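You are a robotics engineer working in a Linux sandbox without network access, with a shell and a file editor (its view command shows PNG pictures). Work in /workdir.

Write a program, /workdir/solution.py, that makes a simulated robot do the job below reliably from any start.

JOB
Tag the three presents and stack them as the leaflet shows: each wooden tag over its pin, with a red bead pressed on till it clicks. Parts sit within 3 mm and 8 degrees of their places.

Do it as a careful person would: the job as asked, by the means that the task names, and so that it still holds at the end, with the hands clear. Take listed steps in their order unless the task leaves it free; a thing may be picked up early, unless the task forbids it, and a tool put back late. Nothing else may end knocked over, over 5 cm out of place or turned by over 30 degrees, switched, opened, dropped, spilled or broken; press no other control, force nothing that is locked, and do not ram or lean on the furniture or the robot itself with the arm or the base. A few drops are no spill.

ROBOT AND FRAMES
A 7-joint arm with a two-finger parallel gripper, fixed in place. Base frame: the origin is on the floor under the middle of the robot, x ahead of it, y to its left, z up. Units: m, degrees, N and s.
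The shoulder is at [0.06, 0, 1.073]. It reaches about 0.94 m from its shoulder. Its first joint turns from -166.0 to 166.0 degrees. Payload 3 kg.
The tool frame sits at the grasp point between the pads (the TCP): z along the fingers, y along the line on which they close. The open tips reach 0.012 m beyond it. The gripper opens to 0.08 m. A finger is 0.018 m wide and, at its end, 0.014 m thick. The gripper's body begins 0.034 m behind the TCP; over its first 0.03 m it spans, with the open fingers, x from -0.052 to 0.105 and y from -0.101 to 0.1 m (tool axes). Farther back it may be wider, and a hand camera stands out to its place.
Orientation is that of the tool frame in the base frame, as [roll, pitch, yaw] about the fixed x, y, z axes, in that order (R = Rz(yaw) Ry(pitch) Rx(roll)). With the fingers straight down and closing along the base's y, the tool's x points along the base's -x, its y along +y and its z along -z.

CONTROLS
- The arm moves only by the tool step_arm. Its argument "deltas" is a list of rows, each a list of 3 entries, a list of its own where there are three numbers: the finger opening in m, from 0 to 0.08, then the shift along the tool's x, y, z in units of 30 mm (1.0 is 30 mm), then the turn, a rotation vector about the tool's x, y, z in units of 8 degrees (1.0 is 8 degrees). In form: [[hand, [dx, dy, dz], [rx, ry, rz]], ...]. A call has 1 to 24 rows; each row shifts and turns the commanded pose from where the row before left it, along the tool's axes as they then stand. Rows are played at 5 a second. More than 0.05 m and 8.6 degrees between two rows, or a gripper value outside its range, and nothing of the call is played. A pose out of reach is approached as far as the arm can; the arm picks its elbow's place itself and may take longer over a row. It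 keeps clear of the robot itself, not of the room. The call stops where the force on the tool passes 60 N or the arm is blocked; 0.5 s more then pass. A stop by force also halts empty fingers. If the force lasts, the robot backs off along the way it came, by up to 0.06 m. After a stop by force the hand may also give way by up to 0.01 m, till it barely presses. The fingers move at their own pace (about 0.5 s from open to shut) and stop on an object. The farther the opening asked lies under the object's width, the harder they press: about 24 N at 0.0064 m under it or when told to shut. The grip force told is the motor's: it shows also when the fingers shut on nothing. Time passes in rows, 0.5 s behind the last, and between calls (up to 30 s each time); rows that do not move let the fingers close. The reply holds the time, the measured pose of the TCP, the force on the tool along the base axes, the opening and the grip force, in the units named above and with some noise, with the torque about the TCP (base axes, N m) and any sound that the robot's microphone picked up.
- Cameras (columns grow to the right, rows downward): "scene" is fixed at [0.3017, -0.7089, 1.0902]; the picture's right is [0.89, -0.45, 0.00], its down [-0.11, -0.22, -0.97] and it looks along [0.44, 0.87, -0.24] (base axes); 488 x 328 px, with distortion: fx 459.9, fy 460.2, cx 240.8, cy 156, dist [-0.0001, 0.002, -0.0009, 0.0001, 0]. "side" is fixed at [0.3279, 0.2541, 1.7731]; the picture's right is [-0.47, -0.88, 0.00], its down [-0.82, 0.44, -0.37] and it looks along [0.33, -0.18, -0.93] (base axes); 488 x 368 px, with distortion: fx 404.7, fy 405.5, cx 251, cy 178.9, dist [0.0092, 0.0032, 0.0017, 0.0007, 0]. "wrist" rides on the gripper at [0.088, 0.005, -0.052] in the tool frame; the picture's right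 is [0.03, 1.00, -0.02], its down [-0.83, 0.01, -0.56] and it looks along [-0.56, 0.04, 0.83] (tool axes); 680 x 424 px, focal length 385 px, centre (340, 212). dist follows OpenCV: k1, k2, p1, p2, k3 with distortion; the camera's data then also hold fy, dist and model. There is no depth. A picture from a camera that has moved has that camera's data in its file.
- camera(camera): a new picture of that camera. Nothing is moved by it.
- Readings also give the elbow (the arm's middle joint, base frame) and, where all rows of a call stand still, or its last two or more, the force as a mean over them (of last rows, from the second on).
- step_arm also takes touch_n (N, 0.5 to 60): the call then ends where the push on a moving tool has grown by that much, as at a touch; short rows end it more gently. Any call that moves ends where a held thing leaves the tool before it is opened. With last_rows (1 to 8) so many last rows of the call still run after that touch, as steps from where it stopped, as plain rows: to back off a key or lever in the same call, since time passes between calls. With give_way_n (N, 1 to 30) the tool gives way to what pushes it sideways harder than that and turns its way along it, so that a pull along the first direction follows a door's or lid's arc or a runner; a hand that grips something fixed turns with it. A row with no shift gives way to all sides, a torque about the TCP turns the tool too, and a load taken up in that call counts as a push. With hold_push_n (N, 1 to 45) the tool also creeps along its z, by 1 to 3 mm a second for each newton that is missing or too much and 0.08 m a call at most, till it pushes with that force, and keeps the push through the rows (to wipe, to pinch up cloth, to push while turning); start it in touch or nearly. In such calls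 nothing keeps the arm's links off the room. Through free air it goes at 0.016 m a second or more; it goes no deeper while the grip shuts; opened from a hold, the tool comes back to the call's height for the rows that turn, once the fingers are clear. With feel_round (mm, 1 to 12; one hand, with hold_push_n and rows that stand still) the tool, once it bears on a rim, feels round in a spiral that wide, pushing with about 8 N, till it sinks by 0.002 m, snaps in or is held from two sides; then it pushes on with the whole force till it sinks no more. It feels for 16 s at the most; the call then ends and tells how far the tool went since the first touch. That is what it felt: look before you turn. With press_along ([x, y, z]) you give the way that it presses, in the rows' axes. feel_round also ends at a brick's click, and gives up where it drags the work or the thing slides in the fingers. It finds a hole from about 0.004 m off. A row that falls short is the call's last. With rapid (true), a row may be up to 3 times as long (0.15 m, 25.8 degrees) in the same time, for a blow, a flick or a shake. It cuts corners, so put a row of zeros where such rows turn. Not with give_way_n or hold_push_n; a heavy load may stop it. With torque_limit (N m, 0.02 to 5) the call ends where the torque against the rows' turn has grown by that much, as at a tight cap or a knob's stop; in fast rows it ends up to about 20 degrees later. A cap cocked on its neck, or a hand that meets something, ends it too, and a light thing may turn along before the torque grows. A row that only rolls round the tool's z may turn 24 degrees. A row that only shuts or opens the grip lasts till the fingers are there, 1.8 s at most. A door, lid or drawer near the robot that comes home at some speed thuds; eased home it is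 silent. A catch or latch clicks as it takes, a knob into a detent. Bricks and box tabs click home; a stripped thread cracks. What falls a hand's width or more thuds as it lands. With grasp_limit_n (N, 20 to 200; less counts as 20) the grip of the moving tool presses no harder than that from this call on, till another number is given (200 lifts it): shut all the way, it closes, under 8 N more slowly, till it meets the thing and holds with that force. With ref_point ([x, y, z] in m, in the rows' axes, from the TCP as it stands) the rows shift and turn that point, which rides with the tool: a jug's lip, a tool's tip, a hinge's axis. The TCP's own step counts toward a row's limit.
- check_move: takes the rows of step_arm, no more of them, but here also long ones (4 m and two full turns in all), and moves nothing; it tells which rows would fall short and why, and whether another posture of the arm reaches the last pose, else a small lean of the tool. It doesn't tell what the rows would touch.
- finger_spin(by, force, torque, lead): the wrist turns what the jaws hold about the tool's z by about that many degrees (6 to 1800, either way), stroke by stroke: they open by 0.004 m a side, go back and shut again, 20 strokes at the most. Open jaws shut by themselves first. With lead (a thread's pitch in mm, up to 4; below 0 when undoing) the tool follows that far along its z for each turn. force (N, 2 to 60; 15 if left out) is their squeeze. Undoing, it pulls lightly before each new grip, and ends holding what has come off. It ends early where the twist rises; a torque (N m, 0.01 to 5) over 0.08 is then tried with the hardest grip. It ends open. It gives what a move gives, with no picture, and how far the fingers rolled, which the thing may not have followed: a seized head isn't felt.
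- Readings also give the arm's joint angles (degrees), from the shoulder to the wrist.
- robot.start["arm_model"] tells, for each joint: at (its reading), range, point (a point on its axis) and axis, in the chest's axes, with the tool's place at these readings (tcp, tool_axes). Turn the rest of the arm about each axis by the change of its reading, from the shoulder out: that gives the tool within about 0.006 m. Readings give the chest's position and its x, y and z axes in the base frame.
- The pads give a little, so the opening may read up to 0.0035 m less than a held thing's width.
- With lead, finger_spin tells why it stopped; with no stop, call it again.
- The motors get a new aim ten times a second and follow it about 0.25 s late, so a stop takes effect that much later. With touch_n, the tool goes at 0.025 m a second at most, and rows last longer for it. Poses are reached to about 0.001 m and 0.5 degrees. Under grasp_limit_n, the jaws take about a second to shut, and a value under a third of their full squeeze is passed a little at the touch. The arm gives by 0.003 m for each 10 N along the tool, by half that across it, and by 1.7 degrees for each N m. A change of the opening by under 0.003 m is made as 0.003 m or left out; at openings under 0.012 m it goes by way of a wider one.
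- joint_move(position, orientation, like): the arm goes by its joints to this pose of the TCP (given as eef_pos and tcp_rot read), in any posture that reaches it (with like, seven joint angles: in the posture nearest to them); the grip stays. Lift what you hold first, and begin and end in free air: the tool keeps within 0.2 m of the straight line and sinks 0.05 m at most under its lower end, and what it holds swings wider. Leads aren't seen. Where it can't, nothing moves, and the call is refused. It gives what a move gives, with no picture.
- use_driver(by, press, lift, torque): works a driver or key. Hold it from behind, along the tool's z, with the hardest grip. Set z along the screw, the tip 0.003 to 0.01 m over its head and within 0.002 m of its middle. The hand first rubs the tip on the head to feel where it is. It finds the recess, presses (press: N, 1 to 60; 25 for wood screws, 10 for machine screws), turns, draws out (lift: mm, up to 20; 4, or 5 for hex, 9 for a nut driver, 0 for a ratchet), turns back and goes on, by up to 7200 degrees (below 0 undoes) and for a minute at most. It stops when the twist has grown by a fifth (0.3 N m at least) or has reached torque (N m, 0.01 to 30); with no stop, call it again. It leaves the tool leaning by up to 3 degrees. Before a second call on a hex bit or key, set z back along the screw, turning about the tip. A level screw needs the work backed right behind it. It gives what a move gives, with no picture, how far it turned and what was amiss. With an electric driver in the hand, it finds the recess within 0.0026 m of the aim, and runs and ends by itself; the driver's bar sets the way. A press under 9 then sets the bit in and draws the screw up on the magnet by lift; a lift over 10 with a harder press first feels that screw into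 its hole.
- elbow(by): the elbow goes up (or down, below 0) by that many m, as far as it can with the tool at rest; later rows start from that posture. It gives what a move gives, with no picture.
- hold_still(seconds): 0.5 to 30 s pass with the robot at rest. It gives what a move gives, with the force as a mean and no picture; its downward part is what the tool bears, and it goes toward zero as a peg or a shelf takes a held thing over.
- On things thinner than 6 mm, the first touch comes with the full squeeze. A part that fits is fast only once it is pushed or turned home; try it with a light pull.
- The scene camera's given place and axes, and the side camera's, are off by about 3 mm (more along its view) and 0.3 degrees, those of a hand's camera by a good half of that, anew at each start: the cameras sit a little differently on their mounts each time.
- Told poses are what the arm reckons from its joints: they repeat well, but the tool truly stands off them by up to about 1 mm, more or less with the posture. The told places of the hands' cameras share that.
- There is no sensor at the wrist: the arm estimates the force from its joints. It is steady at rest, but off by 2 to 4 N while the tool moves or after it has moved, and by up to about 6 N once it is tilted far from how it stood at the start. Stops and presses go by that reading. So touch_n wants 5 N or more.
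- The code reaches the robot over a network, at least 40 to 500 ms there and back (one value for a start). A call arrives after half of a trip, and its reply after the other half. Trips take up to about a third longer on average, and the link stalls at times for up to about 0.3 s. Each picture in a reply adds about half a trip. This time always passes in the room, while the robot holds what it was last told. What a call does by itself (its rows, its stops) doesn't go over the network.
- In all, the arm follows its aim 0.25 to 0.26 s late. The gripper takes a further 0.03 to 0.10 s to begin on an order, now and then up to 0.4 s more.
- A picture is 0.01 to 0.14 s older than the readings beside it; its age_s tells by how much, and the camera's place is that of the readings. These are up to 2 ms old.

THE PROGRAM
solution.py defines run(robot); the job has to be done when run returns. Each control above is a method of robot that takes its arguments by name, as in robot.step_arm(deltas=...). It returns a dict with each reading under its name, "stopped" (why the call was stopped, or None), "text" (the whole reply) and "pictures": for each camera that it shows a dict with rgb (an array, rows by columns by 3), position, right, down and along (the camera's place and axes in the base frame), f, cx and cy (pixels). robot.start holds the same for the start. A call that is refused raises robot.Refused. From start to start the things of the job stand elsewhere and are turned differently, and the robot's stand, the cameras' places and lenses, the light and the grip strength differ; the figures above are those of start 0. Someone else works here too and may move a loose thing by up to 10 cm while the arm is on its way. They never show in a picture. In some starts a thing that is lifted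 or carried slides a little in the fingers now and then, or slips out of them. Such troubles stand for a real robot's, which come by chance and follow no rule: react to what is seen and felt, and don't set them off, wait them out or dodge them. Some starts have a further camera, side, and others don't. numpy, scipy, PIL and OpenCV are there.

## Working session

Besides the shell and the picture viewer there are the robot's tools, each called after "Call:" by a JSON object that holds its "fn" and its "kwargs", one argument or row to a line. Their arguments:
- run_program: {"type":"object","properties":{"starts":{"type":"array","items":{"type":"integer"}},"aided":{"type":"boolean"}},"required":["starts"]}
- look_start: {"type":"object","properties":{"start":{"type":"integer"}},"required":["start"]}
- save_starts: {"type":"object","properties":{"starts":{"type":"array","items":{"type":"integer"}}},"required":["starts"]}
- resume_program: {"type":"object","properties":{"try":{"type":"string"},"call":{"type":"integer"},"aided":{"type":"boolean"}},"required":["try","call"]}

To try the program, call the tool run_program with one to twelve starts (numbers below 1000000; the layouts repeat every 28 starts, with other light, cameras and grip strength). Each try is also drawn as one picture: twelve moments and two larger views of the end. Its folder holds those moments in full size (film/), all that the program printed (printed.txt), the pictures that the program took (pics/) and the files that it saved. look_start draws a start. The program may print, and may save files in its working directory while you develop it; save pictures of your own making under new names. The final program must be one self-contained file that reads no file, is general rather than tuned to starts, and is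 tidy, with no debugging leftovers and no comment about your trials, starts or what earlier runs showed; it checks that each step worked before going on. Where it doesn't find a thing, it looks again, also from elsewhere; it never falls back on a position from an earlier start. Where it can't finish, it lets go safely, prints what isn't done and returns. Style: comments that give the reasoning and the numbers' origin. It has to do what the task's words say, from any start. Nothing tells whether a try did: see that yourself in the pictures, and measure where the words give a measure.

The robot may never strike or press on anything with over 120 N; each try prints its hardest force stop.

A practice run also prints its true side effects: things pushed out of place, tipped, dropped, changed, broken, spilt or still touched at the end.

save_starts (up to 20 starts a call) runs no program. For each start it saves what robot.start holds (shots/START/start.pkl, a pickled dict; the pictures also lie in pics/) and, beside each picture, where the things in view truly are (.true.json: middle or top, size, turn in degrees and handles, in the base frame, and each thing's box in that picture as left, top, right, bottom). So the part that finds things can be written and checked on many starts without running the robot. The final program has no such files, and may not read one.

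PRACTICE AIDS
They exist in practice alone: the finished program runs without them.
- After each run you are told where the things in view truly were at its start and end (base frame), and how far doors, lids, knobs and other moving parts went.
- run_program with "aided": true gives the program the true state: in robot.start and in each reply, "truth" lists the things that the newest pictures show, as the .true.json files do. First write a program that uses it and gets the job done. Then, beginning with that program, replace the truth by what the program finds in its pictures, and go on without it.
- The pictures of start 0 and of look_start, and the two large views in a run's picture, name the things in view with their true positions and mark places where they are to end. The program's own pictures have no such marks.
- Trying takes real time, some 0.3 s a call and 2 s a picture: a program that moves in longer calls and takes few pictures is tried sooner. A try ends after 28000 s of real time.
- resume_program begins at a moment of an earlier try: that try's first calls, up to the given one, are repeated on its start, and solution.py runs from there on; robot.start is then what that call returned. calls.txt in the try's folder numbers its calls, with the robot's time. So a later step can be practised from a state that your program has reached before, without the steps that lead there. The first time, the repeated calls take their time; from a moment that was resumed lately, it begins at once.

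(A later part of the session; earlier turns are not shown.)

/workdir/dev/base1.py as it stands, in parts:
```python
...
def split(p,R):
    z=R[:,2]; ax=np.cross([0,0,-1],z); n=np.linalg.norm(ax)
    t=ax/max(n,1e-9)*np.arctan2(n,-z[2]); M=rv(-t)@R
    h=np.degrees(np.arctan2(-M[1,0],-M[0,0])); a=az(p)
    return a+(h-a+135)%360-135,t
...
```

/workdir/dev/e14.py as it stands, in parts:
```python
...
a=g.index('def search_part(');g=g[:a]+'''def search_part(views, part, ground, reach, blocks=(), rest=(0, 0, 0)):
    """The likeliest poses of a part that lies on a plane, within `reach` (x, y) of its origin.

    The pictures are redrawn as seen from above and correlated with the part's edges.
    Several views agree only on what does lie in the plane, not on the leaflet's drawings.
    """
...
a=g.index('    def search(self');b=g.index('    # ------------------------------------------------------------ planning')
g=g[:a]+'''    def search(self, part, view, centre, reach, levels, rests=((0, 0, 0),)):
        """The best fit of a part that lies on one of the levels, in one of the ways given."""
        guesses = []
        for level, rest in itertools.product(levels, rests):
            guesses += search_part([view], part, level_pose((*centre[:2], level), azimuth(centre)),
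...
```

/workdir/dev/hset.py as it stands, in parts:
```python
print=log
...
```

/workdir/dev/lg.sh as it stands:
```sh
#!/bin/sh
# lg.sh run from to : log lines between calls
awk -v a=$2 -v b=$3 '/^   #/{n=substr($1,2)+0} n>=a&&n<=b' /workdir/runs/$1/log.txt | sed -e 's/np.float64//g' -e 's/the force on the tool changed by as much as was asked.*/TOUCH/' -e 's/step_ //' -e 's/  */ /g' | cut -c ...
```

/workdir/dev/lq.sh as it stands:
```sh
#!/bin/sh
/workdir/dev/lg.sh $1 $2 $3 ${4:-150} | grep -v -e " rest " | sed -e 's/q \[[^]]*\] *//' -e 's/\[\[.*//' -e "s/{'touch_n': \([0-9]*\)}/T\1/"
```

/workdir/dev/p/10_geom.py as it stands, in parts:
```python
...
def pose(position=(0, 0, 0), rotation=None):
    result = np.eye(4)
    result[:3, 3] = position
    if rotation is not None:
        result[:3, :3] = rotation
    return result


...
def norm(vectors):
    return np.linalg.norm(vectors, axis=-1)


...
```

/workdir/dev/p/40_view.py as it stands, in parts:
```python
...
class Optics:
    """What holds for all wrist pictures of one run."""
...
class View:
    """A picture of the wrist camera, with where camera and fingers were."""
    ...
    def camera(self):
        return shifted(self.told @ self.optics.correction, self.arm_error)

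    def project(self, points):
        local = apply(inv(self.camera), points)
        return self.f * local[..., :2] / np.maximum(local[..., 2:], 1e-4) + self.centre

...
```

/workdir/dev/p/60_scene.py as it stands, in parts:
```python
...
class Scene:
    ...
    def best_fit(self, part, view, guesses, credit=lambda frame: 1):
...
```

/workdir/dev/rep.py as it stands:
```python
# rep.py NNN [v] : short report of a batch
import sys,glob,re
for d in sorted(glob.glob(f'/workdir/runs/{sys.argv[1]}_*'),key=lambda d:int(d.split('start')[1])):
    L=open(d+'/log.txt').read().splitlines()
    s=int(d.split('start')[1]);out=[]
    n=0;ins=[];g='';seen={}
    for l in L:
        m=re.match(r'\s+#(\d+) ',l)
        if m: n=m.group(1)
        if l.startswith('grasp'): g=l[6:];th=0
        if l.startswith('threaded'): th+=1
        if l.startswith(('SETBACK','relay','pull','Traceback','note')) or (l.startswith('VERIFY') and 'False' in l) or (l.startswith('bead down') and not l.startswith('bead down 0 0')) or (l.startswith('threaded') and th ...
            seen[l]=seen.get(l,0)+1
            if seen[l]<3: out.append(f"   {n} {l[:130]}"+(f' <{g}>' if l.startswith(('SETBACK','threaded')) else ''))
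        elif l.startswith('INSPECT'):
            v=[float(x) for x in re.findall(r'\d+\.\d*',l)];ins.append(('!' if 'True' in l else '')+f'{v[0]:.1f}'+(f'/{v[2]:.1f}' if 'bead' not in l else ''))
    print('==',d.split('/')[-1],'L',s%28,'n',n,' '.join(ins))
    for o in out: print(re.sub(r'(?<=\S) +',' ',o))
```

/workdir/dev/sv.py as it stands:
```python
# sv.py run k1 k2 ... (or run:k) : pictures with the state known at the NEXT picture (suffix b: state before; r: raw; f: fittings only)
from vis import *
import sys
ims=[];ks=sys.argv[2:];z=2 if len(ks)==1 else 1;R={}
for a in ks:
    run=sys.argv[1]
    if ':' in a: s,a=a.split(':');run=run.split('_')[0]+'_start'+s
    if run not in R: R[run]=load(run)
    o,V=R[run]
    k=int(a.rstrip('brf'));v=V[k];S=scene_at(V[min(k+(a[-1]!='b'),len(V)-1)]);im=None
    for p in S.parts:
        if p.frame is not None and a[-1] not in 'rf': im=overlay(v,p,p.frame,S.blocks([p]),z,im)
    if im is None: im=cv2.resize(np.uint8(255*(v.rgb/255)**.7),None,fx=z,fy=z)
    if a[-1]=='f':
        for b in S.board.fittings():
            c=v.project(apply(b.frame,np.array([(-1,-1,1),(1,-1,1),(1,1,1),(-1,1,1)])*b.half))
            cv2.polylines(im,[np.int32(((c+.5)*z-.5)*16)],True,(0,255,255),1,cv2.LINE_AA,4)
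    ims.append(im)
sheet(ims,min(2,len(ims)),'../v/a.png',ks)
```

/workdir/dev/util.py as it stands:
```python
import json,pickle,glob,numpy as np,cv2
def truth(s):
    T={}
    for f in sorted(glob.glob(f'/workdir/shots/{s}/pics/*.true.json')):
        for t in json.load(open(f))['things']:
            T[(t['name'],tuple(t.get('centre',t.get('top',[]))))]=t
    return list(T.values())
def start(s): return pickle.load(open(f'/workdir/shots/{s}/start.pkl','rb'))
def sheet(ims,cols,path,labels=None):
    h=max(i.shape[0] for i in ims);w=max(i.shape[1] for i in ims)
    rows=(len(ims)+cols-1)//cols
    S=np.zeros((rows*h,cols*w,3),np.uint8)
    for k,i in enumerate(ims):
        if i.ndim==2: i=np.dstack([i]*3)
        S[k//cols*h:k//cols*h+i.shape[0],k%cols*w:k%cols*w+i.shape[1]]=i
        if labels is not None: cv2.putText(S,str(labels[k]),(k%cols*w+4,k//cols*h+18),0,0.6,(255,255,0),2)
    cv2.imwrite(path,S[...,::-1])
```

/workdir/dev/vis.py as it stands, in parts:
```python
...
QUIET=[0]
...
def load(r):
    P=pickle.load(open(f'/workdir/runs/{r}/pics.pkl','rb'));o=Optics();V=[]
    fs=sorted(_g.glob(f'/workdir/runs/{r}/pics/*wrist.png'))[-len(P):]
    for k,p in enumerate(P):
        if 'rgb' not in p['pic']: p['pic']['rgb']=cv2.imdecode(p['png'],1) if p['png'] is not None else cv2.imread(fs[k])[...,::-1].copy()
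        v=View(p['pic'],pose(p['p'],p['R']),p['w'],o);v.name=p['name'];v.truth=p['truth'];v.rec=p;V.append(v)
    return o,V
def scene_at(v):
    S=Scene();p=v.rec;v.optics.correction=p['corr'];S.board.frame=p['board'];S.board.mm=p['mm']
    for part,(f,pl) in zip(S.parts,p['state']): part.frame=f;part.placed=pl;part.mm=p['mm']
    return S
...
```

```bash
cd /workdir/dev && python3 rep.py 023 | grep -v -e "slipped out" -e "bead down" | sed -e 's/ present//; s/ <.*//; s/note //; s/SETBACK the/SB/' | cut -c1-110 | awk '/^==/{n=0} {n++; if(n<=26) print}'
```

```text
== 023_start212 L 16 n 977 !3.3/0.2 !1.8/0.2
   34 DROP green 3 16
   79 DROP starry 10 16
   134 pull [-57.5 99.59 0. ] 0.03 2646
   165 DROP reindeer tag 2 17
   178 relay reindeer tag None tilt 22.305
   178 slide [20. 0. 0.] [ 0. 0. -0.]
   185 relay reindeer tag None tilt 13.392
   185 slide [ -6.95 -39.39 0. ] [ 0. 0. -0.]
   192 relay reindeer tag None tilt 0.0
   192 slide [30.64 25.71 0. ] [ 0. 0. -0.]
   236 DROP nutcracker tag 14 24
   275 threaded stopped in row 5: the force on the tool changed by as much as was asked; the commanded pose no
   282 threaded stopped in row 7: the force on the tool changed by as much as was asked; the commanded pose no
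   294 threaded None [0.71 2.82 1.04]
   301 relay candy cane tag None tilt 0.0
   301 slide [ -6.95 -39.39 0. ] [-0. -0. 0.]
   308 relay candy cane tag None tilt 14.909
   308 slide [ -3.47 -19.7 0. ] [-0. 0. 0.]
   314 relay candy cane tag None tilt 0.0
   314 slide [-10. -17.32 0. ] [-0. 0. 0.]
   330 DROP candy cane tag 10 13
   404 DROP red bead 0 13
   419 relay red bead 0.5s y0 sh0 L[0 0] tw3 tilt 0.0
   426 aside red bead 0.0 [-0. -0. 0.] -80.358
   436 relay red bead 0.1s y0 sh0 L[0 0] tw12 tilt 0.51
== 023_start213 L 17 n 823 1.4/1.4 0.3/0.2 0.1/0.1 !8.0/6.5 0.3/0.3 !21.8/7.6
   24 pull [-120. 0. 0.] 0.074 0
   47 pull [-56.29 -32.5 0. ] 0.05 0
   70 pull [-45. 0. 0.] 0.02 0
   93 pull [-10.61 -10.61 0. ] 0.003 0
   118 relay green 10.5p y44 sh0 L[-6 24] tw2 tilt 0.0
   125 aside green 0.0 [ 21.93 -13.47 0. ] 0.195
   141 DROP green 5 9
   185 DROP starry 9 12
   197 relay starry 12.4p y37 sh0 L[-12 -43] tw192 tilt 90.0
   206 aside starry 0.0 [-0.25 45.11 0. ] 117.225
   243 DROP reindeer tag 10 13
   253 pull [-28.28 28.28 0. ] 0.025 2646
   312 DROP nutcracker tag 0 15
   354 DROP candy cane tag 0 15
   398 DROP red bead 3 15
   413 relay red bead 0.1s y0 sh0 L[0 0] tw5 tilt 0.0
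   421 aside red bead 0.0 [-0. -0. 0.] 103.664
   430 relay red bead 0.1s y0 sh0 L[0 0] tw11 tilt 0.447
   437 aside red bead 0.0 [ 0. 0. -0.] 104.427
   445 relay red bead 0.3s y0 sh0 L[0 0] tw147 tilt 0.5
   454 aside red bead 0.0 [-0. 0. 0.] 122.102
   463 relay red bead 5.3s y0 sh0 L[0 0] tw90 tilt 0.424
   471 aside red bead 0.0 [ 0. 0. -0.] 69.351
   521 DROP red bead 8 14
   535 relay red bead 3.2s y0 sh0 L[0 0] tw-26 tilt 0.0
== 023_start214 L 18 n 293 
   34 DROP green 10 17
   73 DROP starry 11 19
   108 pull [-88.39 88.39 0. ] 0.045 2646
   130 pull [-67.18 67.18 0. ] 0.029 2646
   152 pull [-45.96 45.96 0. ] 0.019 2646
   184 DROP reindeer tag 18 24
   198 relay reindeer tag None tilt 0.0
   198 slide [-10. 17.32 0. ] [ 0. 0. -0.]
   237 DROP nutcracker tag 5 24
   255 SB arm was stopped (stopped in row 8: the force on the tool changed by as much as was asked; the comman
   264 SB arm was stopped (stopped in row 8: the force on the tool changed by as much as was asked; the comman
   273 SB fingers met something at the nutcracker tag
   282 SB fingers met something at the nutcracker tag
   291 STUCK the fingers met something at the nutcracker tag
== 023_start215 L 19 n 456 !4.5/0.1
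   23 pull [14.49 3.88 0. ] 0.001 0
   55 DROP green 10 12
   79 DROP starry 5 16
   123 DROP reindeer tag 19 24
   171 DROP nutcracker tag 20 24
   182 pull [-57.5 99.59 0. ] 0.029 2646
   208 relay nutcracker tag None tilt 0.0
   208 slide [-30.64 -25.71 0. ] [ 0. 0. -0.]
   215 relay nutcracker tag None tilt 0.0
   215 slide [-18.79 -6.84 0. ] [ 0. 0. -0.]
   223 relay nutcracker tag 4.3f y-13 sh0 L[-15 0] tw35 tilt 0.0
   232 aside nutcracker tag 0.0 [14.46 0.82 -0. ] 63.749
   270 DROP candy cane tag 11 13
   345 DROP red bead 1 15
   360 relay red bead 1.4s y0 sh0 L[ 0 15] tw4 tilt 0.0
   367 aside red bead 0.0 [-6.98 13.27 0. ] -34.219
   381 relay red bead 5.5s y0 sh0 L[-15 26] tw33 tilt 0.0
   389 aside red bead 0.0 [-30. 0.45 0. ] 27.16
   397 relay red bead 0.1s y0 sh0 L[0 0] tw86 tilt 0.132
   405 aside red bead 0.0 [ 0. 0. -0.] 85.26
   414 relay red bead 0.2s y0 sh0 L[0 0] tw128 tilt 0.1
   421 aside red bead 0.0 [-0. -0. 0.] 127.583
   430 relay red bead 0.1s y0 sh0 L[0 0] tw36 tilt 0.141
   437 aside red bead 0.0 [-0. -0. 0.] 35.305
== 023_start216 L 20 n 367 
   27 pull [-35.36 -35.36 0. ] 0.038 0
   48 pull [-17.68 -17.68 0. ] 0.013 0
   71 relay green 12.4p y44 sh0 L[-12 43] tw180 tilt 5.489
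   79 aside green 0.0 [ 38.29 -22.88 0. ] 186.333
   95 DROP green 3 11
   137 DROP starry 14 24
   173 pull [-57.96 -15.53 0. ] 0.017 2646
   206 DROP reindeer tag 1 14
   254 DROP nutcracker tag 1 10
   267 relay nutcracker tag None tilt 0.0
   267 slide [15.32 12.86 0. ] [ 0. 0. -0.]
   308 DROP candy cane tag 3 6
   321 relay candy cane tag None tilt 180.0
   321 slide [ 45. -77.94 0. ] [ 0. -0. 0.]
   333 relay candy cane tag 15.2f y-12 sh0 L[-165 0] tw-106 tilt 180.0
   340 SB fingers missed the candy cane tag
   345 relay candy cane tag 15.2f y-12 sh0 L[-165 0] tw-106 tilt 180.0
   352 SB fingers missed the candy cane tag
   358 relay candy cane tag 15.0f y-12 sh0 L[-165 0] tw-103 tilt 180.0
   365 STUCK the fingers missed the candy cane tag
== 023_start217 L 21 n 771 
   35 DROP green 8 11
   53 relay starry 11.0p y37 sh0 L[ 17 -30] tw21 tilt 5.284
   61 aside starry 0.0 [33.64 7.94 -0. ] 24.946
   77 DROP starry 13 17
   120 DROP reindeer tag 1 9
   164 DROP nutcracker tag 3 9
   212 DROP candy cane tag 2 11
   223 pull [-86.93 23.29 0. ] 0.042 2646
   245 pull [-73.61 42.5 0. ] 0.064 2646
   302 DROP red bead 17 21
   316 relay red bead 1.7s y0 sh0 L[0 0] tw-12 tilt 0.0
   323 aside red bead 0.0 [-0. 0. 0.] -5.265
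   332 relay red bead 0.1s y0 sh0 L[0 0] tw100 tilt 0.224
   340 aside red bead 0.0 [ 0. -0. 0.] 104.132
   348 relay red bead 0.2s y0 sh0 L[0 0] tw-33 tilt 0.5
   356 aside red bead 0.0 [ 0. -0. 0.] -34.818
   365 relay red bead 0.0s y0 sh0 L[0 0] tw57 tilt 0.224
   372 aside red bead 0.0 [ 0. -0. 0.] 54.256
   464 SB bead didn't go over its pin
   465 aside red bead 0.0 [-0. -0. 0.] 57.27
   477 relay red bead 1.8s y0 sh0 L[0 0] tw-35 tilt 0.1
   485 aside red bead 0.0 [ 0. 0. -0.] -33.39
   494 relay red bead 0.1s y0 sh0 L[0 0] tw73 tilt 0.141
   501 aside red bead 0.0 [ 0. -0. 0.] 100.681
   510 relay red bead 0.2s y0 sh0 L[0 0] tw-37 tilt 0.141
== 023_start218 L 22 n 198 
   34 DROP green 9 15
   74 DROP starry 4 24
   112 pull [-53.03 53.03 0. ] 0.028 2646
   137 pull [-38.97 22.5 0. ] 0.017 2646
   171 DROP reindeer tag 5 23
   186 relay reindeer tag None tilt 0.0
   186 SB reindeer tag can't be gripped where it lies
   191 relay reindeer tag None tilt 0.0
   191 SB reindeer tag can't be gripped where it lies
   196 STUCK the reindeer tag can't be gripped where it lies
== 023_start219 L 23 n 108 
   34 DROP green 10 19
   82 DROP starry 7 14
   96 relay starry None tilt 115.595
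   96 SB starry can't be gripped where it lies
   101 relay starry None tilt 115.949
   101 SB starry can't be gripped where it lies
   106 relay starry None tilt 115.94
   106 STUCK the starry can't be gripped where it lies
```

```bash
cd /workdir/runs && for s in 212 213 215 217; do echo == $s; awk '/DROP red/{f=1} f' 023_start$s/log.txt | grep -e "TRUTH red" -e "hold_push" -e "DROP" -e SETBACK -e "VERIFY red" | awk '/TRUTH/{printf "%s/%s ", $(NF-1),$NF; next} /hold_push/{printf "| "; next} {printf "\n%s ", substr($0,1,22)}' | cut -c1-150 | head -12; echo; done; grep -B3 -A2 hold_push 023_start217/log.txt | head -14 | cut -c1-330; grep -n "^pull\|^board" 023_start212/log.txt | sed 's/\[(np.*)\]//' | cut -c1-100
```

```text
== 212

note DROP red bead 0 1 
SETBACK the red bead s -46.0/0 | 43.0/0 -121.0/0 -151.0/0 -121.0/0 
SETBACK the red bead s -82.0/68 -82.0/69 | 43.0/0 18.0/68 -151.0/0 19.0/69 | 43.0/0 68.0/68 -151.0/0 70.0/71 | 43.0/0 117.0/68 -151.0/0 121.0/70 | 43.
SETBACK the bead didn' | 43.0/0 97.0/68 -152.0/0 96.0/68 | 41.0/0 96.0/68 -153.0/0 104.0/72 | 41.0/0 97.0/68 -153.0/0 98.0/70 | 41.0/0 96.0/68 -153.0/
SETBACK the bead didn' | 41.0/0 65.0/68 -154.0/0 67.0/69 | 39.0/0 65.0/68 -155.0/0 66.0/69 | 39.0/0 65.0/68 -155.0/0 65.0/69 | 42.0/0 65.0/68 -152.0/0

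== 213

note DROP red bead 3 1 
SETBACK the red bead s -52.0/0 -52.0/0 | 48.0/0 49.0/0 | 149.0/0 149.0/0 | 124.0/0 124.0/0 | 98.0/0 98.0/0 93.0/0 92.0/0 
VERIFY red bead True [ 93.0/0 50.0/0 
note DROP red bead 8 1 
SETBACK the red bead s 67.0/0 67.0/0 | -167.0/0 -167.0/0 | -166.0/0 -166.0/0 | -142.0/0 -142.0/0 | -167.0/0 -167.0/0 171.0/0 171.0/0 
VERIFY red bead True [ 171.0/0 20.0/0 136.0/0 136.0/0 
VERIFY red bead True [ 136.0/0 170.0/7 164.0/0 165.0/0 164.0/0 
SETBACK the nutcracker 136.0/0 164.0/0 172.0/0 172.0/0 172.0/0 172.0/0 
SETBACK the nutcracker 172.0/0 

== 215

note DROP red bead 1 1 
SETBACK the red bead s -116.0/0 -116.0/0 
SETBACK the red bead s -82.0/68 -87.0/66 | -98.0/68 -98.0/68 | -89.0/0 -116.0/106 48.0/0 -116.0/106 | -88.0/0 -105.0/146 48.0/0 -105.0/146 | -89.0/0 -

== 217

note DROP red bead 17  
SETBACK the red bead s 121.0/180 121.0/180 | 121.0/180 121.0/179 | 121.0/180 121.0/179 | 120.0/180 120.0/179 | 120.0/180 119.0/180 116.0/179 
SETBACK the bead didn' | 89.0/180 89.0/180 | 95.0/0 89.0/180 89.0/180 | 114.0/180 114.0/180 | 114.0/180 114.0/180 | 114.0/180 114.0/180 114.0/179 
SETBACK the bead didn' | 88.0/180 88.0/179 | 87.0/180 88.0/179 | 113.0/180 113.0/180 | 113.0/180 113.0/180 | 113.0/180 113.0/180 113.0/179 | 

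   #324 498.2 step_ n=4  [493.2 425.5 813.7] F [-0.4, 1.7, 1.9] w 15.2 q [39, 32, 6, 114, -6, 34, 9]  
   #325 500.4 step_ n=2 {'touch_n': 10} [493.6 425.2 778.6] F [-1.3, 1.6, 1.6] w 15.2 q [39, 37, 5, 113, -6, 30, 10]  
   #326 501.8 step_ n=4 {'touch_n': 6} [494.7 425.8 766.8] F [-0.2, -0.9, 5.7] w 15.2 q [40, 39, 5, 112, -7, 29, 10]  
   #327 506.7 step_ n=22 {'hold_push_n': 6} [543.6 465.5 766.7] F [-0.5, -1.1, 7.7] w 15.2 q [39, 47, 5, 96, -6, 37, 9]  
   #328 508.1 step_ n=2  [543.5 465.4 766.6] F [0.0, -0.5, 2.67] w 24.1 q [39, 47, 5, 96, -6, 37, 9]  
   #329 509.2 step_ n=3  [543.1 464.9 794.3] F [-0.2, -0.5, 0.2] w 24.1 q [39, 43, 5, 98, -6, 39, 9]  
--
note aside red bead 0.0 [ 0. -0.  0.] 104.132
   #341 526.4 step_ n=6  [611.1 422.6 779.6] F [0.6, 0.1, 1.2] w 14.4 q [25, 50, 14, 90, -17, 42, -97]  
   #342 527.8 step_ n=4 {'touch_n': 6} [611.5 422.9 767.3] F [-1.4, -1.0, 5.4] w 14.4 q [25, 51, 14, 90, -17, 41, -97]  
   #343 532.7 step_ n=22 {'hold_push_n': 6} [560.9 459.8 767.3] F [1.2, -1.7, 6.9] w 14.4 q [30, 49, 15, 94, -18, 39, -91]  
   #344 534.3 step_ n=2  [560.8 459.7 767.2] F [-0.11, -0.56, 1.29] w 23.3 q [30, 49, 15, 94, -18, 39, -91]  
   #345 535.5 step_ n=3  [560.3 460.1 794.7] F [0.2, 0.2, 0.3] w 23.3 q [29, 46, 16, 95, -17, 42, -91]  
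--
30:board  [512.9 489.  744.8] yaw -54.0 tilt 0.0
267:pull [-57.5   99.59   0.  ] 0.03 2646
297:board  [513.2 488.6 745. ] yaw -54.0 tilt 0.0
1607:pull [ 2.5  -4.33  0.  ] 0.003 0
1661:pull [-19.32  -5.18   0.  ] 0.002 0
1689:board  [521.7 524.3 744.8] yaw -56.4 tilt 0.0
```

```bash
cd /workdir/runs && grep -n -e "INSPECT" -e "TRUTH nutcr" -e SETBACK -e "VERIFY" -e "^grasp nut" -e threaded 023_start213/log.txt | awk -F: '$1>600' | cut -c1-120 | tail -42; echo; awk '/^   #/{n=$1} /TRUTH big brown/{print n,$0}' 023_start212/log.txt | sed 's/  */ /g; s/TRUTH big brown present//' | awk '{k=$2$3; if(k!=p) printf "%s %s %s; ", $1,$2,$3; p=k}'; echo; ../dev/lq.sh 023_start212 178 192 120 | grep -e hold_push -e T5 -e slide;  ../dev/lq.sh 023_start212 301 320 120 | grep -e hold_push -e T5 -e slide
```

```text
773:SETBACK the red bead slipped out of the fingers
952:      TRUTH nutcracker tag (0.531, 0.517, 0.828) -128.0 0
959:VERIFY red bead True [ 0.31  1.41 60.05]
997:SETBACK the red bead slipped out of the fingers
1075:      TRUTH nutcracker tag (0.533, 0.52, 0.828) -121.0 0
1130:      TRUTH nutcracker tag (0.533, 0.521, 0.828) -121.0 0
1174:      TRUTH nutcracker tag (0.533, 0.519, 0.828) -122.0 0
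1178:VERIFY red bead True [ 0.54  1.41 89.14]
1231:VERIFY red bead True [ 0.13  1.41 90.08]
1272:INSPECT green present False [1.37 0.   1.39]
1273:INSPECT starry present False [0.28 0.   0.2 ]
1274:INSPECT reindeer tag False [0.13 0.   0.07]
1275:INSPECT nutcracker tag True [8.03 1.39 6.54]
1276:INSPECT candy cane tag False [0.26 0.   0.31]
1281:grasp nutcracker tag 3.3f y-40 sh0 L[0 0] tw100
1293:      TRUTH nutcracker tag (0.533, 0.52, 0.848) -122.0 0
1301:      TRUTH nutcracker tag (0.532, 0.515, 0.846) -128.0 0
1314:      TRUTH nutcracker tag (0.538, 0.499, 0.846) -136.0 1
1331:      TRUTH nutcracker tag (0.539, 0.499, 0.838) -136.0 13
1340:threaded stopped in row 4: the force on the tool changed by as much as was asked; the commanded pose now lies on th
1345:      TRUTH nutcracker tag (0.537, 0.5, 0.846) -136.0 1
1357:      TRUTH nutcracker tag (0.54, 0.497, 0.838) -134.0 14
1361:SETBACK the nutcracker tag isn't seen in the fingers
1372:      TRUTH nutcracker tag (0.386, 0.691, 0.743) -135.0 0
1388:INSPECT green present True [21.82  0.12  7.56]
1431:VERIFY green present True [0.45 0.   0.3 ]
1443:grasp nutcracker tag 3.2f y-40 sh0 L[0 0] tw71
1454:      TRUTH nutcracker tag (0.385, 0.691, 0.763) -135.0 0
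1461:      TRUTH nutcracker tag (0.532, 0.517, 0.846) -127.0 1
1472:      TRUTH nutcracker tag (0.532, 0.517, 0.838) -127.0 14
1481:threaded stopped in row 6: the force on the tool changed by as much as was asked; the commanded pose now lies on th
1487:      TRUTH nutcracker tag (0.53, 0.517, 0.846) -127.0 1
1501:      TRUTH nutcracker tag (0.533, 0.516, 0.838) -128.0 14
1507:SETBACK the nutcracker tag isn't seen in the fingers
1518:      TRUTH nutcracker tag (0.641, 0.426, 0.743) -152.0 0
1541:grasp nutcracker tag 3.2f y-40 sh0 L[0 0] tw81
1552:      TRUTH nutcracker tag (0.641, 0.426, 0.763) -152.0 0
1559:      TRUTH nutcracker tag (0.533, 0.515, 0.846) -127.0 0
1572:      TRUTH nutcracker tag (0.534, 0.515, 0.838) -128.0 14
1581:threaded stopped in row 7: the force on the tool changed by as much as was asked; the commanded pose now lies on th
1588:      TRUTH nutcracker tag (0.533, 0.515, 0.846) -127.0 1
1599:      TRUTH nutcracker tag (0.534, 0.515, 0.838) -127.0 14

#2 (0.539, 0.458,; #20 (0.54, 0.458,; #148 (0.527, 0.475,; #436 (0.528, 0.475,; #474 (0.526, 0.477,; #491 (0.527, 0.485,; #512 (0.526, 0.485,; #527 (0.526, 0.487,; #614 (0.526, 0.493,; #633 (0.536, 0.498,; #649 (0.536, 0.499,; #664 (0.532, 0.501,; #678 (0.534, 0.504,; #764 (0.535, 0.51,; #808 (0.515, 0.505,; #835 (0.519, 0.514,; #850 (0.516, 0.515,; #868 (0.497, 0.511,; #883 (0.495, 0.517,; 
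note slide [20. 0. 0.] [ 0. 0. -0.]
 #181 395.6 n=8 T5 [707.4 308.1 770.3] F [0.6, -0.1, 0.6] w 0.0 stopped in ro
 #182 397.8 n=6 {'hold_push_n': 5} [726.7 307.6 768.2] F [0.1, -0.3, 3.1] w 0.0 
note slide [ -6.95 -39.39 0. ] [ 0. 0. -0.]
 #188 416.7 n=8 T5 [726.8 306.2 768.2] F [1.3, 0.4, 0.2] w 0.0 stopped in row
 #189 419.8 n=11 {'hold_push_n': 5} [721.3 267.7 762.2] F [1.7, 1.6, 4.8] w 0.0 
note slide [30.64 25.71 0. ] [ 0. 0. -0.]
note slide [ -6.95 -39.39 0. ] [-0. -0. 0.]
 #304 668.1 n=8 T5 [663.5 388.7 767.7] F [0.2, 0.1, 2.1] w 0.0 stopped in row
 #305 671.2 n=11 {'hold_push_n': 5} [657.3 349.2 765.9] F [2.1, -0.2, 2.9] w 0.0 
note slide [ -3.47 -19.7 0. ] [-0. 0. 0.]
 #310 690.8 n=8 T5 [658.1 355.6 767. ] F [0.5, 0.5, 0.4] w 0.0 stopped in row
 #311 692.7 n=5 {'hold_push_n': 5} [654.9 335. 759.7] F [0.7, 0.8, 3.2] w 0.0 
note slide [-10. -17.32 0. ] [-0. 0. 0.]
 #316 708.9 n=8 T5 [658.4 353.4 760. ] F [1.1, -0.1, 0.7] w 0.0 stopped in ro
 #317 710.8 n=5 {'hold_push_n': 5} [647.9 335.8 760. ] F [-0.8, 2.5, 5.2] w 0.0 
```

```bash
cd /workdir/runs && sed -n '1255,1285p' 023_start213/log.txt | grep -e nutcr -e "green" -e " pic" | cut -c1-130; sed -n '1030,1076p' 023_start213/log.txt | grep -v -e settle -e "fit " | sed -e 's/q \[[^]]*\] *//; s/  */ /g' | cut -c1-100 | head -32
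```

```text
nutcracker tag is 0.985 498.0 [563.6 500.6 828.3] yaw -121.8 tilt 0.0
   #673 pic 159
nutcracker tag is 0.992 528.0 [563.8 499.7 828.4] yaw -121.8 tilt 0.0
   #676 pic 160
nutcracker tag is 0.99 527.0 [564.6 500.  828.5] yaw -121.8 tilt 0.0
INSPECT green present False [1.37 0.   1.39]
INSPECT nutcracker tag True [8.03 1.39 6.54]
   #679 pic 161
nutcracker tag is 0.996 503.0 [563.5 500.5 828.6] yaw -121.8 tilt 0.0
grasp nutcracker tag 3.3f y-40 sh0 L[0 0] tw100
   #681 pic 162
nutcracker tag is 1.0 498.0 [563.6 500.4 829.3] yaw -121.8 tilt 0.0
 #540 1119.2 step_ n=8 {'touch_n': 8} [655.8 426.8 758. ] F [-0.8, -1.4, 0.9] w 37.1 
 #541 1120.8 step_ n=2 [655.7 427. 758.3] F [-0.35, -1.41, 1.01] w 15.5 
 #542 1122.1 step_ n=2 [655. 427.2 778.1] F [-1.1, -0.4, 0.5] w 15.5 
 #543 pic 138
 TRUTH red bead (0.655, 0.426, 0.769) 67.0 0
red bead is 1.0 18.0 [654.5 427.2 768.3] yaw 40.0 tilt 0.4
hold change [ 0. 0.1 -0.1] yaw 0.0 tilt 0.0
note aside red bead 0.0 [ 0. 0. -0.] 99.339
 #544 1125.1 step_ n=1 [654.9 427.1 803.7] F [0.5, -1.3, -0.1] w 15.5 
 #545 1130.1 step_ n=20 [661.9 392.2 769.6] F [0.5, -0.4, 0.4] w 15.5 
 #546 1132.1 step_ n=4 {'touch_n': 6} [661.8 393.1 758.6] F [0.8, -1.4, 1.4] w 15.5 stopped in row 4
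 #547 1137.4 step_ n=22 {'hold_push_n': 6} [617.9 437.5 758.2] F [2.3, -3.9, 6.2] w 15.5 
 #548 1139.4 step_ n=2 [617.4 437.8 758.1] F [0.04, -3.07, 1.36] w 24.5 
 #549 1141.0 step_ n=3 [616.5 437.4 784.8] F [0.1, -1.2, 1.4] w 24.5 
 #550 1142.2 step_ n=1 [616.5 437.4 815.4] F [0.4, -1.9, -0.1] w 24.5 
 #551 1144.8 step_ n=6 [616.5 428.8 875.9] F [0.22, -0.52, -0.16] w 79.9 
 #552 pic 139
 TRUTH red bead (0.619, 0.436, 0.749) -167.0 0
red bead is 1.0 60.0 [617.9 437.2 748.6] yaw 165.0 tilt 0.2
relay red bead 5.3s y0 sh0 L[0 0] tw97 tilt 0.224
 #553 1148.2 step_ n=4 [618. 437.4 816.7] F [0.4, -2.2, 0.5] w 36.5 
 #554 1150.5 step_ n=2 {'touch_n': 10} [618.2 437.1 787.2] F [0.2, -0.4, -0.1] w 36.5 
 #555 pic 140
red bead is 1.0 60.0 [617.3 437.9 748.6] yaw 165.0 tilt 0.2
 #556 1153.0 step_ n=4 [616.5 438.1 787.9] F [0.2, -0.9, 0.4] w 36.5 
 #557 1155.5 step_ n=8 {'touch_n': 8} [617. 438.4 757.2] F [0.9, -2.1, -0.1] w 36.5 
 #558 1157.0 step_ n=2 [617.1 438.4 757.4] F [0.99, -2.05, -0.12] w 15.5 
 #559 1158.3 step_ n=2 [616.6 437.9 778. ] F [1.8, -2.2, -0.1] w 15.5 
 #560 pic 141
 TRUTH red bead (0.619, 0.435, 0.77) -167.0 0
red bead is 1.0 18.0 [617. 437.5 769.2] yaw 165.0 tilt 0.3
hold change [ 0. 0. -0.] yaw 0.0 tilt 0.0
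```

```bash
cd /workdir/dev && for s in 214 216 218 219; do grep " pic " ../runs/023_start$s/log.txt | tail -1; done; python3 sv.py 023_start214 -- 2>/dev/null; python3 sv.py 023_start214 -1b 216:-1b 218:-1b 219:-1b; ./lq.sh 023_start214 250 273 130 | grep -e grasp -e T6 -e T10 -e "nutcracker tag is" -e "TRUTH nutc"; ./lq.sh 023_start216 333 340 130 | grep -v settle
```

```text
   #289 pic 82
   #360 pic 96
   #196 pic 54
   #106 pic 31
nutcracker tag is 1.0 462.0 [661.9 413.9 754. ] yaw -83.2 tilt 0.0
grasp nutcracker tag 5.9s y-13 sh0 L[20 0] tw152
nutcracker tag is 1.0 359.0 [661.9 413.8 754.1] yaw -83.2 tilt 0.0
 TRUTH nutcracker tag (0.625, 0.409, 0.752) -83.0 0
nutcracker tag is 1.0 464.0 [662.7 414.3 754.1] yaw -83.2 tilt 0.0
grasp nutcracker tag 5.9s y-13 sh0 L[20 0] tw152
nutcracker tag is 1.0 368.0 [662.4 414.5 754. ] yaw -83.1 tilt 0.0
 TRUTH nutcracker tag (0.626, 0.41, 0.752) -83.0 0
nutcracker tag is 1.0 462.0 [663.7 415.1 753.7] yaw -83.0 tilt 0.0
grasp nutcracker tag 7.0f y-13 sh0 L[0 0] tw152
nutcracker tag is 0.993 494.0 [663.4 415. 753.7] yaw -83.0 tilt 0.0
 #273 529.9 n=10 T6 [651.4 414.6 770.5] F [-1.6, -0.4, -0.1] w 23.8 stopped in row 9: 
 #333 pic 89
candy cane tag is 0.984 467.0 [741. 213.1 751.3] yaw -159.6 tilt 180.0
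grasp candy cane tag None
relay candy cane tag 15.2f y-12 sh0 L[-165 0] tw-106 tilt 180.0
 #334 610.1 n=23 [736.7 201.8 795.9] F [-0.1, -0.6, 2.3] w 47.0 
 #335 pic 90
candy cane tag is 0.995 493.0 [740.8 212.6 751.3] yaw 168.5 tilt 180.0
 #336 611.7 n=4 [736.7 201.7 795.6] F [1.2, -0.5, 1.8] w 47.0 
 #337 614.4 n=10 T6 [737.9 201.7 765.7] F [0.0, -0.3, 2.1] w 46.9 stopped in row 10: 
 #338 615.1 n=1 [737.9 201.7 765.7] F [0.6, -0.2, 1.8] w 47.0 
 #339 616.3 n=2 [737.5 202.1 768.3] F [-0.33, -0.87, 6.21] w 0.0 
 #340 617.9 n=2 [737.4 202. 768.6] F [0.99, -0.67, 1.59] w 47.8 
SETBACK the fingers missed the candy cane tag
```

View /workdir/v/a.png

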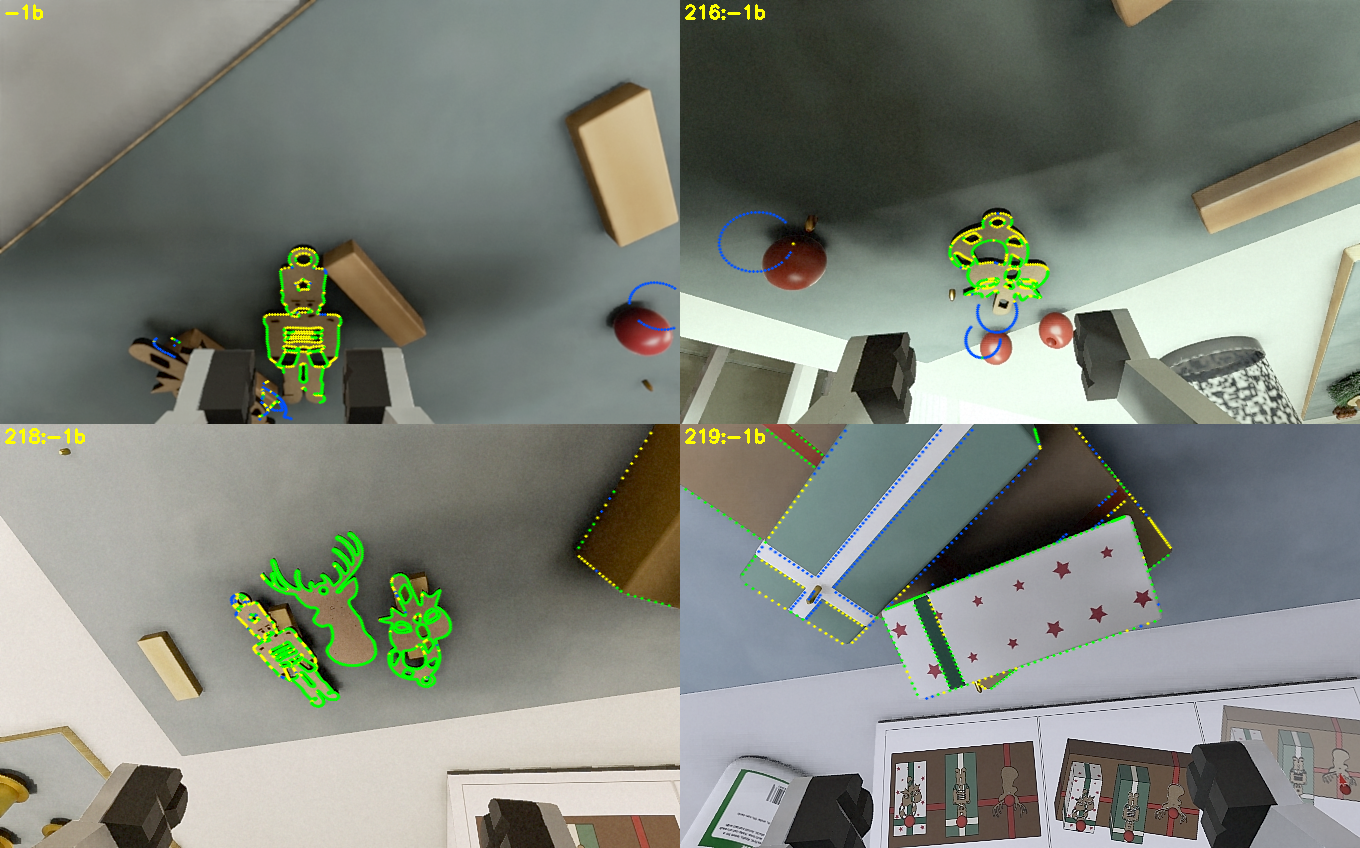

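```bash
cd /workdir/dev && cat > bore0.py <<'EOF'
from vis import *
import glob
QUIET[0]=1
D=[]
for r in ['023_start212','023_start215','023_start216','023_start217','023_start213']+[d.split('/')[-1] for d in sorted(glob.glob('../runs/020_*')+glob.glob('../runs/019_*'))]:
    try: o,V=load(r)
    except Exception as e: continue
    cnt={}
    for k,v in enumerate(V):
        if v.rec['w']<.03 or v.rec['board'] is None: continue
        S=scene_at(v)
        for t in v.truth or []:
            if t['name']!='red bead': continue
            c=np.array(t['centre']);d=norm(c-v.camera[:3,3]);key=round(t['tilt']/10)
            if d>.215 or cnt.get(key,0)>=(5 if key==0 else 12) or norm(v.project(c)-v.centre)>130: continue
            b=S.beads[0];b.frame=pose(c);S.parts=S.parts[:7];f=S.best_fit(b,v,[b.frame])
            if f and f.count>45 and f.score>.85:
                cnt[key]=cnt.get(key,0)+1;rec=dict(v.rec);rec['png']=None;D.append((r[2]+r[9:],k,t['tilt'],f.frame,rec))
pickle.dump(D,open('bores.pkl','wb'));print(len(D),np.unique([d[2] for d in D],return_counts=True))
ims=[];lab=[]
for n,k,tilt,F,rec in [d for d in D if d[2]>5][::2]+[d for d in D if d[2]<=5][::6]:
    v=View(rec['pic'],pose(rec['p'],rec['R']),rec['w'],Optics());v.rec=rec;scene_at(v)
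    u=v.project(F[:3,3]);r=int(v.f*.011/norm(F[:3,3]-v.camera[:3,3]))
    ims.append(cv2.resize(np.uint8(255*(cv2.getRectSubPix(v.rgb,(2*r,2*r),tuple(u))/255)**.7),(110,110),interpolation=cv2.INTER_CUBIC));lab.append(f'{tilt}')
sheet(ims[:50],10,'../v/a.png',lab[:50])
EOF
python3 bore0.py; grep -e "^board" -e "^pull" -e "slide" -e hold_push ../runs/023_start21[46]/log.txt | sed -e 's/\[(np.*)\]//; s/q \[.*//; s/.*txt://; s/  */ /g'
```

```text
134 (array([  0,  68,  77, 106, 123, 146, 180]), array([89, 17,  4,  2,  5,  5, 12]))
board [453. 509. 751.] yaw -45.9 tilt 0.0
pull [-88.39 88.39 0. ] 0.045 2646
board [453.8 509.4 750.7] yaw -45.8 tilt 0.0
pull [-67.18 67.18 0. ] 0.029 2646
board [453.9 509.5 750.6] yaw -45.8 tilt 0.0
pull [-45.96 45.96 0. ] 0.019 2646
board [456.6 508.8 745.2] yaw -45.8 tilt 0.0
note slide [-10. 17.32 0. ] [ 0. 0. -0.]
 #202 391.9 step_ n=6 {'hold_push_n': 5} [525.9 416.3 765.7] F [-0.3, -0.3, 4.9] w 0.0 
board [588.2 450.7 751.7] yaw -53.7 tilt 0.0
pull [-35.36 -35.36 0. ] 0.038 0
board [588. 450.4 751.7] yaw -53.7 tilt 0.0
pull [-17.68 -17.68 0. ] 0.013 0
board [588.2 450.5 751.6] yaw -53.7 tilt 0.0
pull [-57.96 -15.53 0. ] 0.017 2646
board [588.3 450.4 751.8] yaw -53.7 tilt 0.0
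note slide [15.32 12.86 0. ] [ 0. 0. -0.]
 #271 492.6 step_ n=6 {'hold_push_n': 5} [778.3 327.9 766.5] F [0.0, -1.5, 4.9] w 0.0 
note slide [ 45. -77.94 0. ] [ 0. -0. 0.]
 #325 588.1 step_ n=23 {'hold_push_n': 5} [754.5 225.4 763.9] F [0.4, 3.2, 2.1] w 0.0 
```

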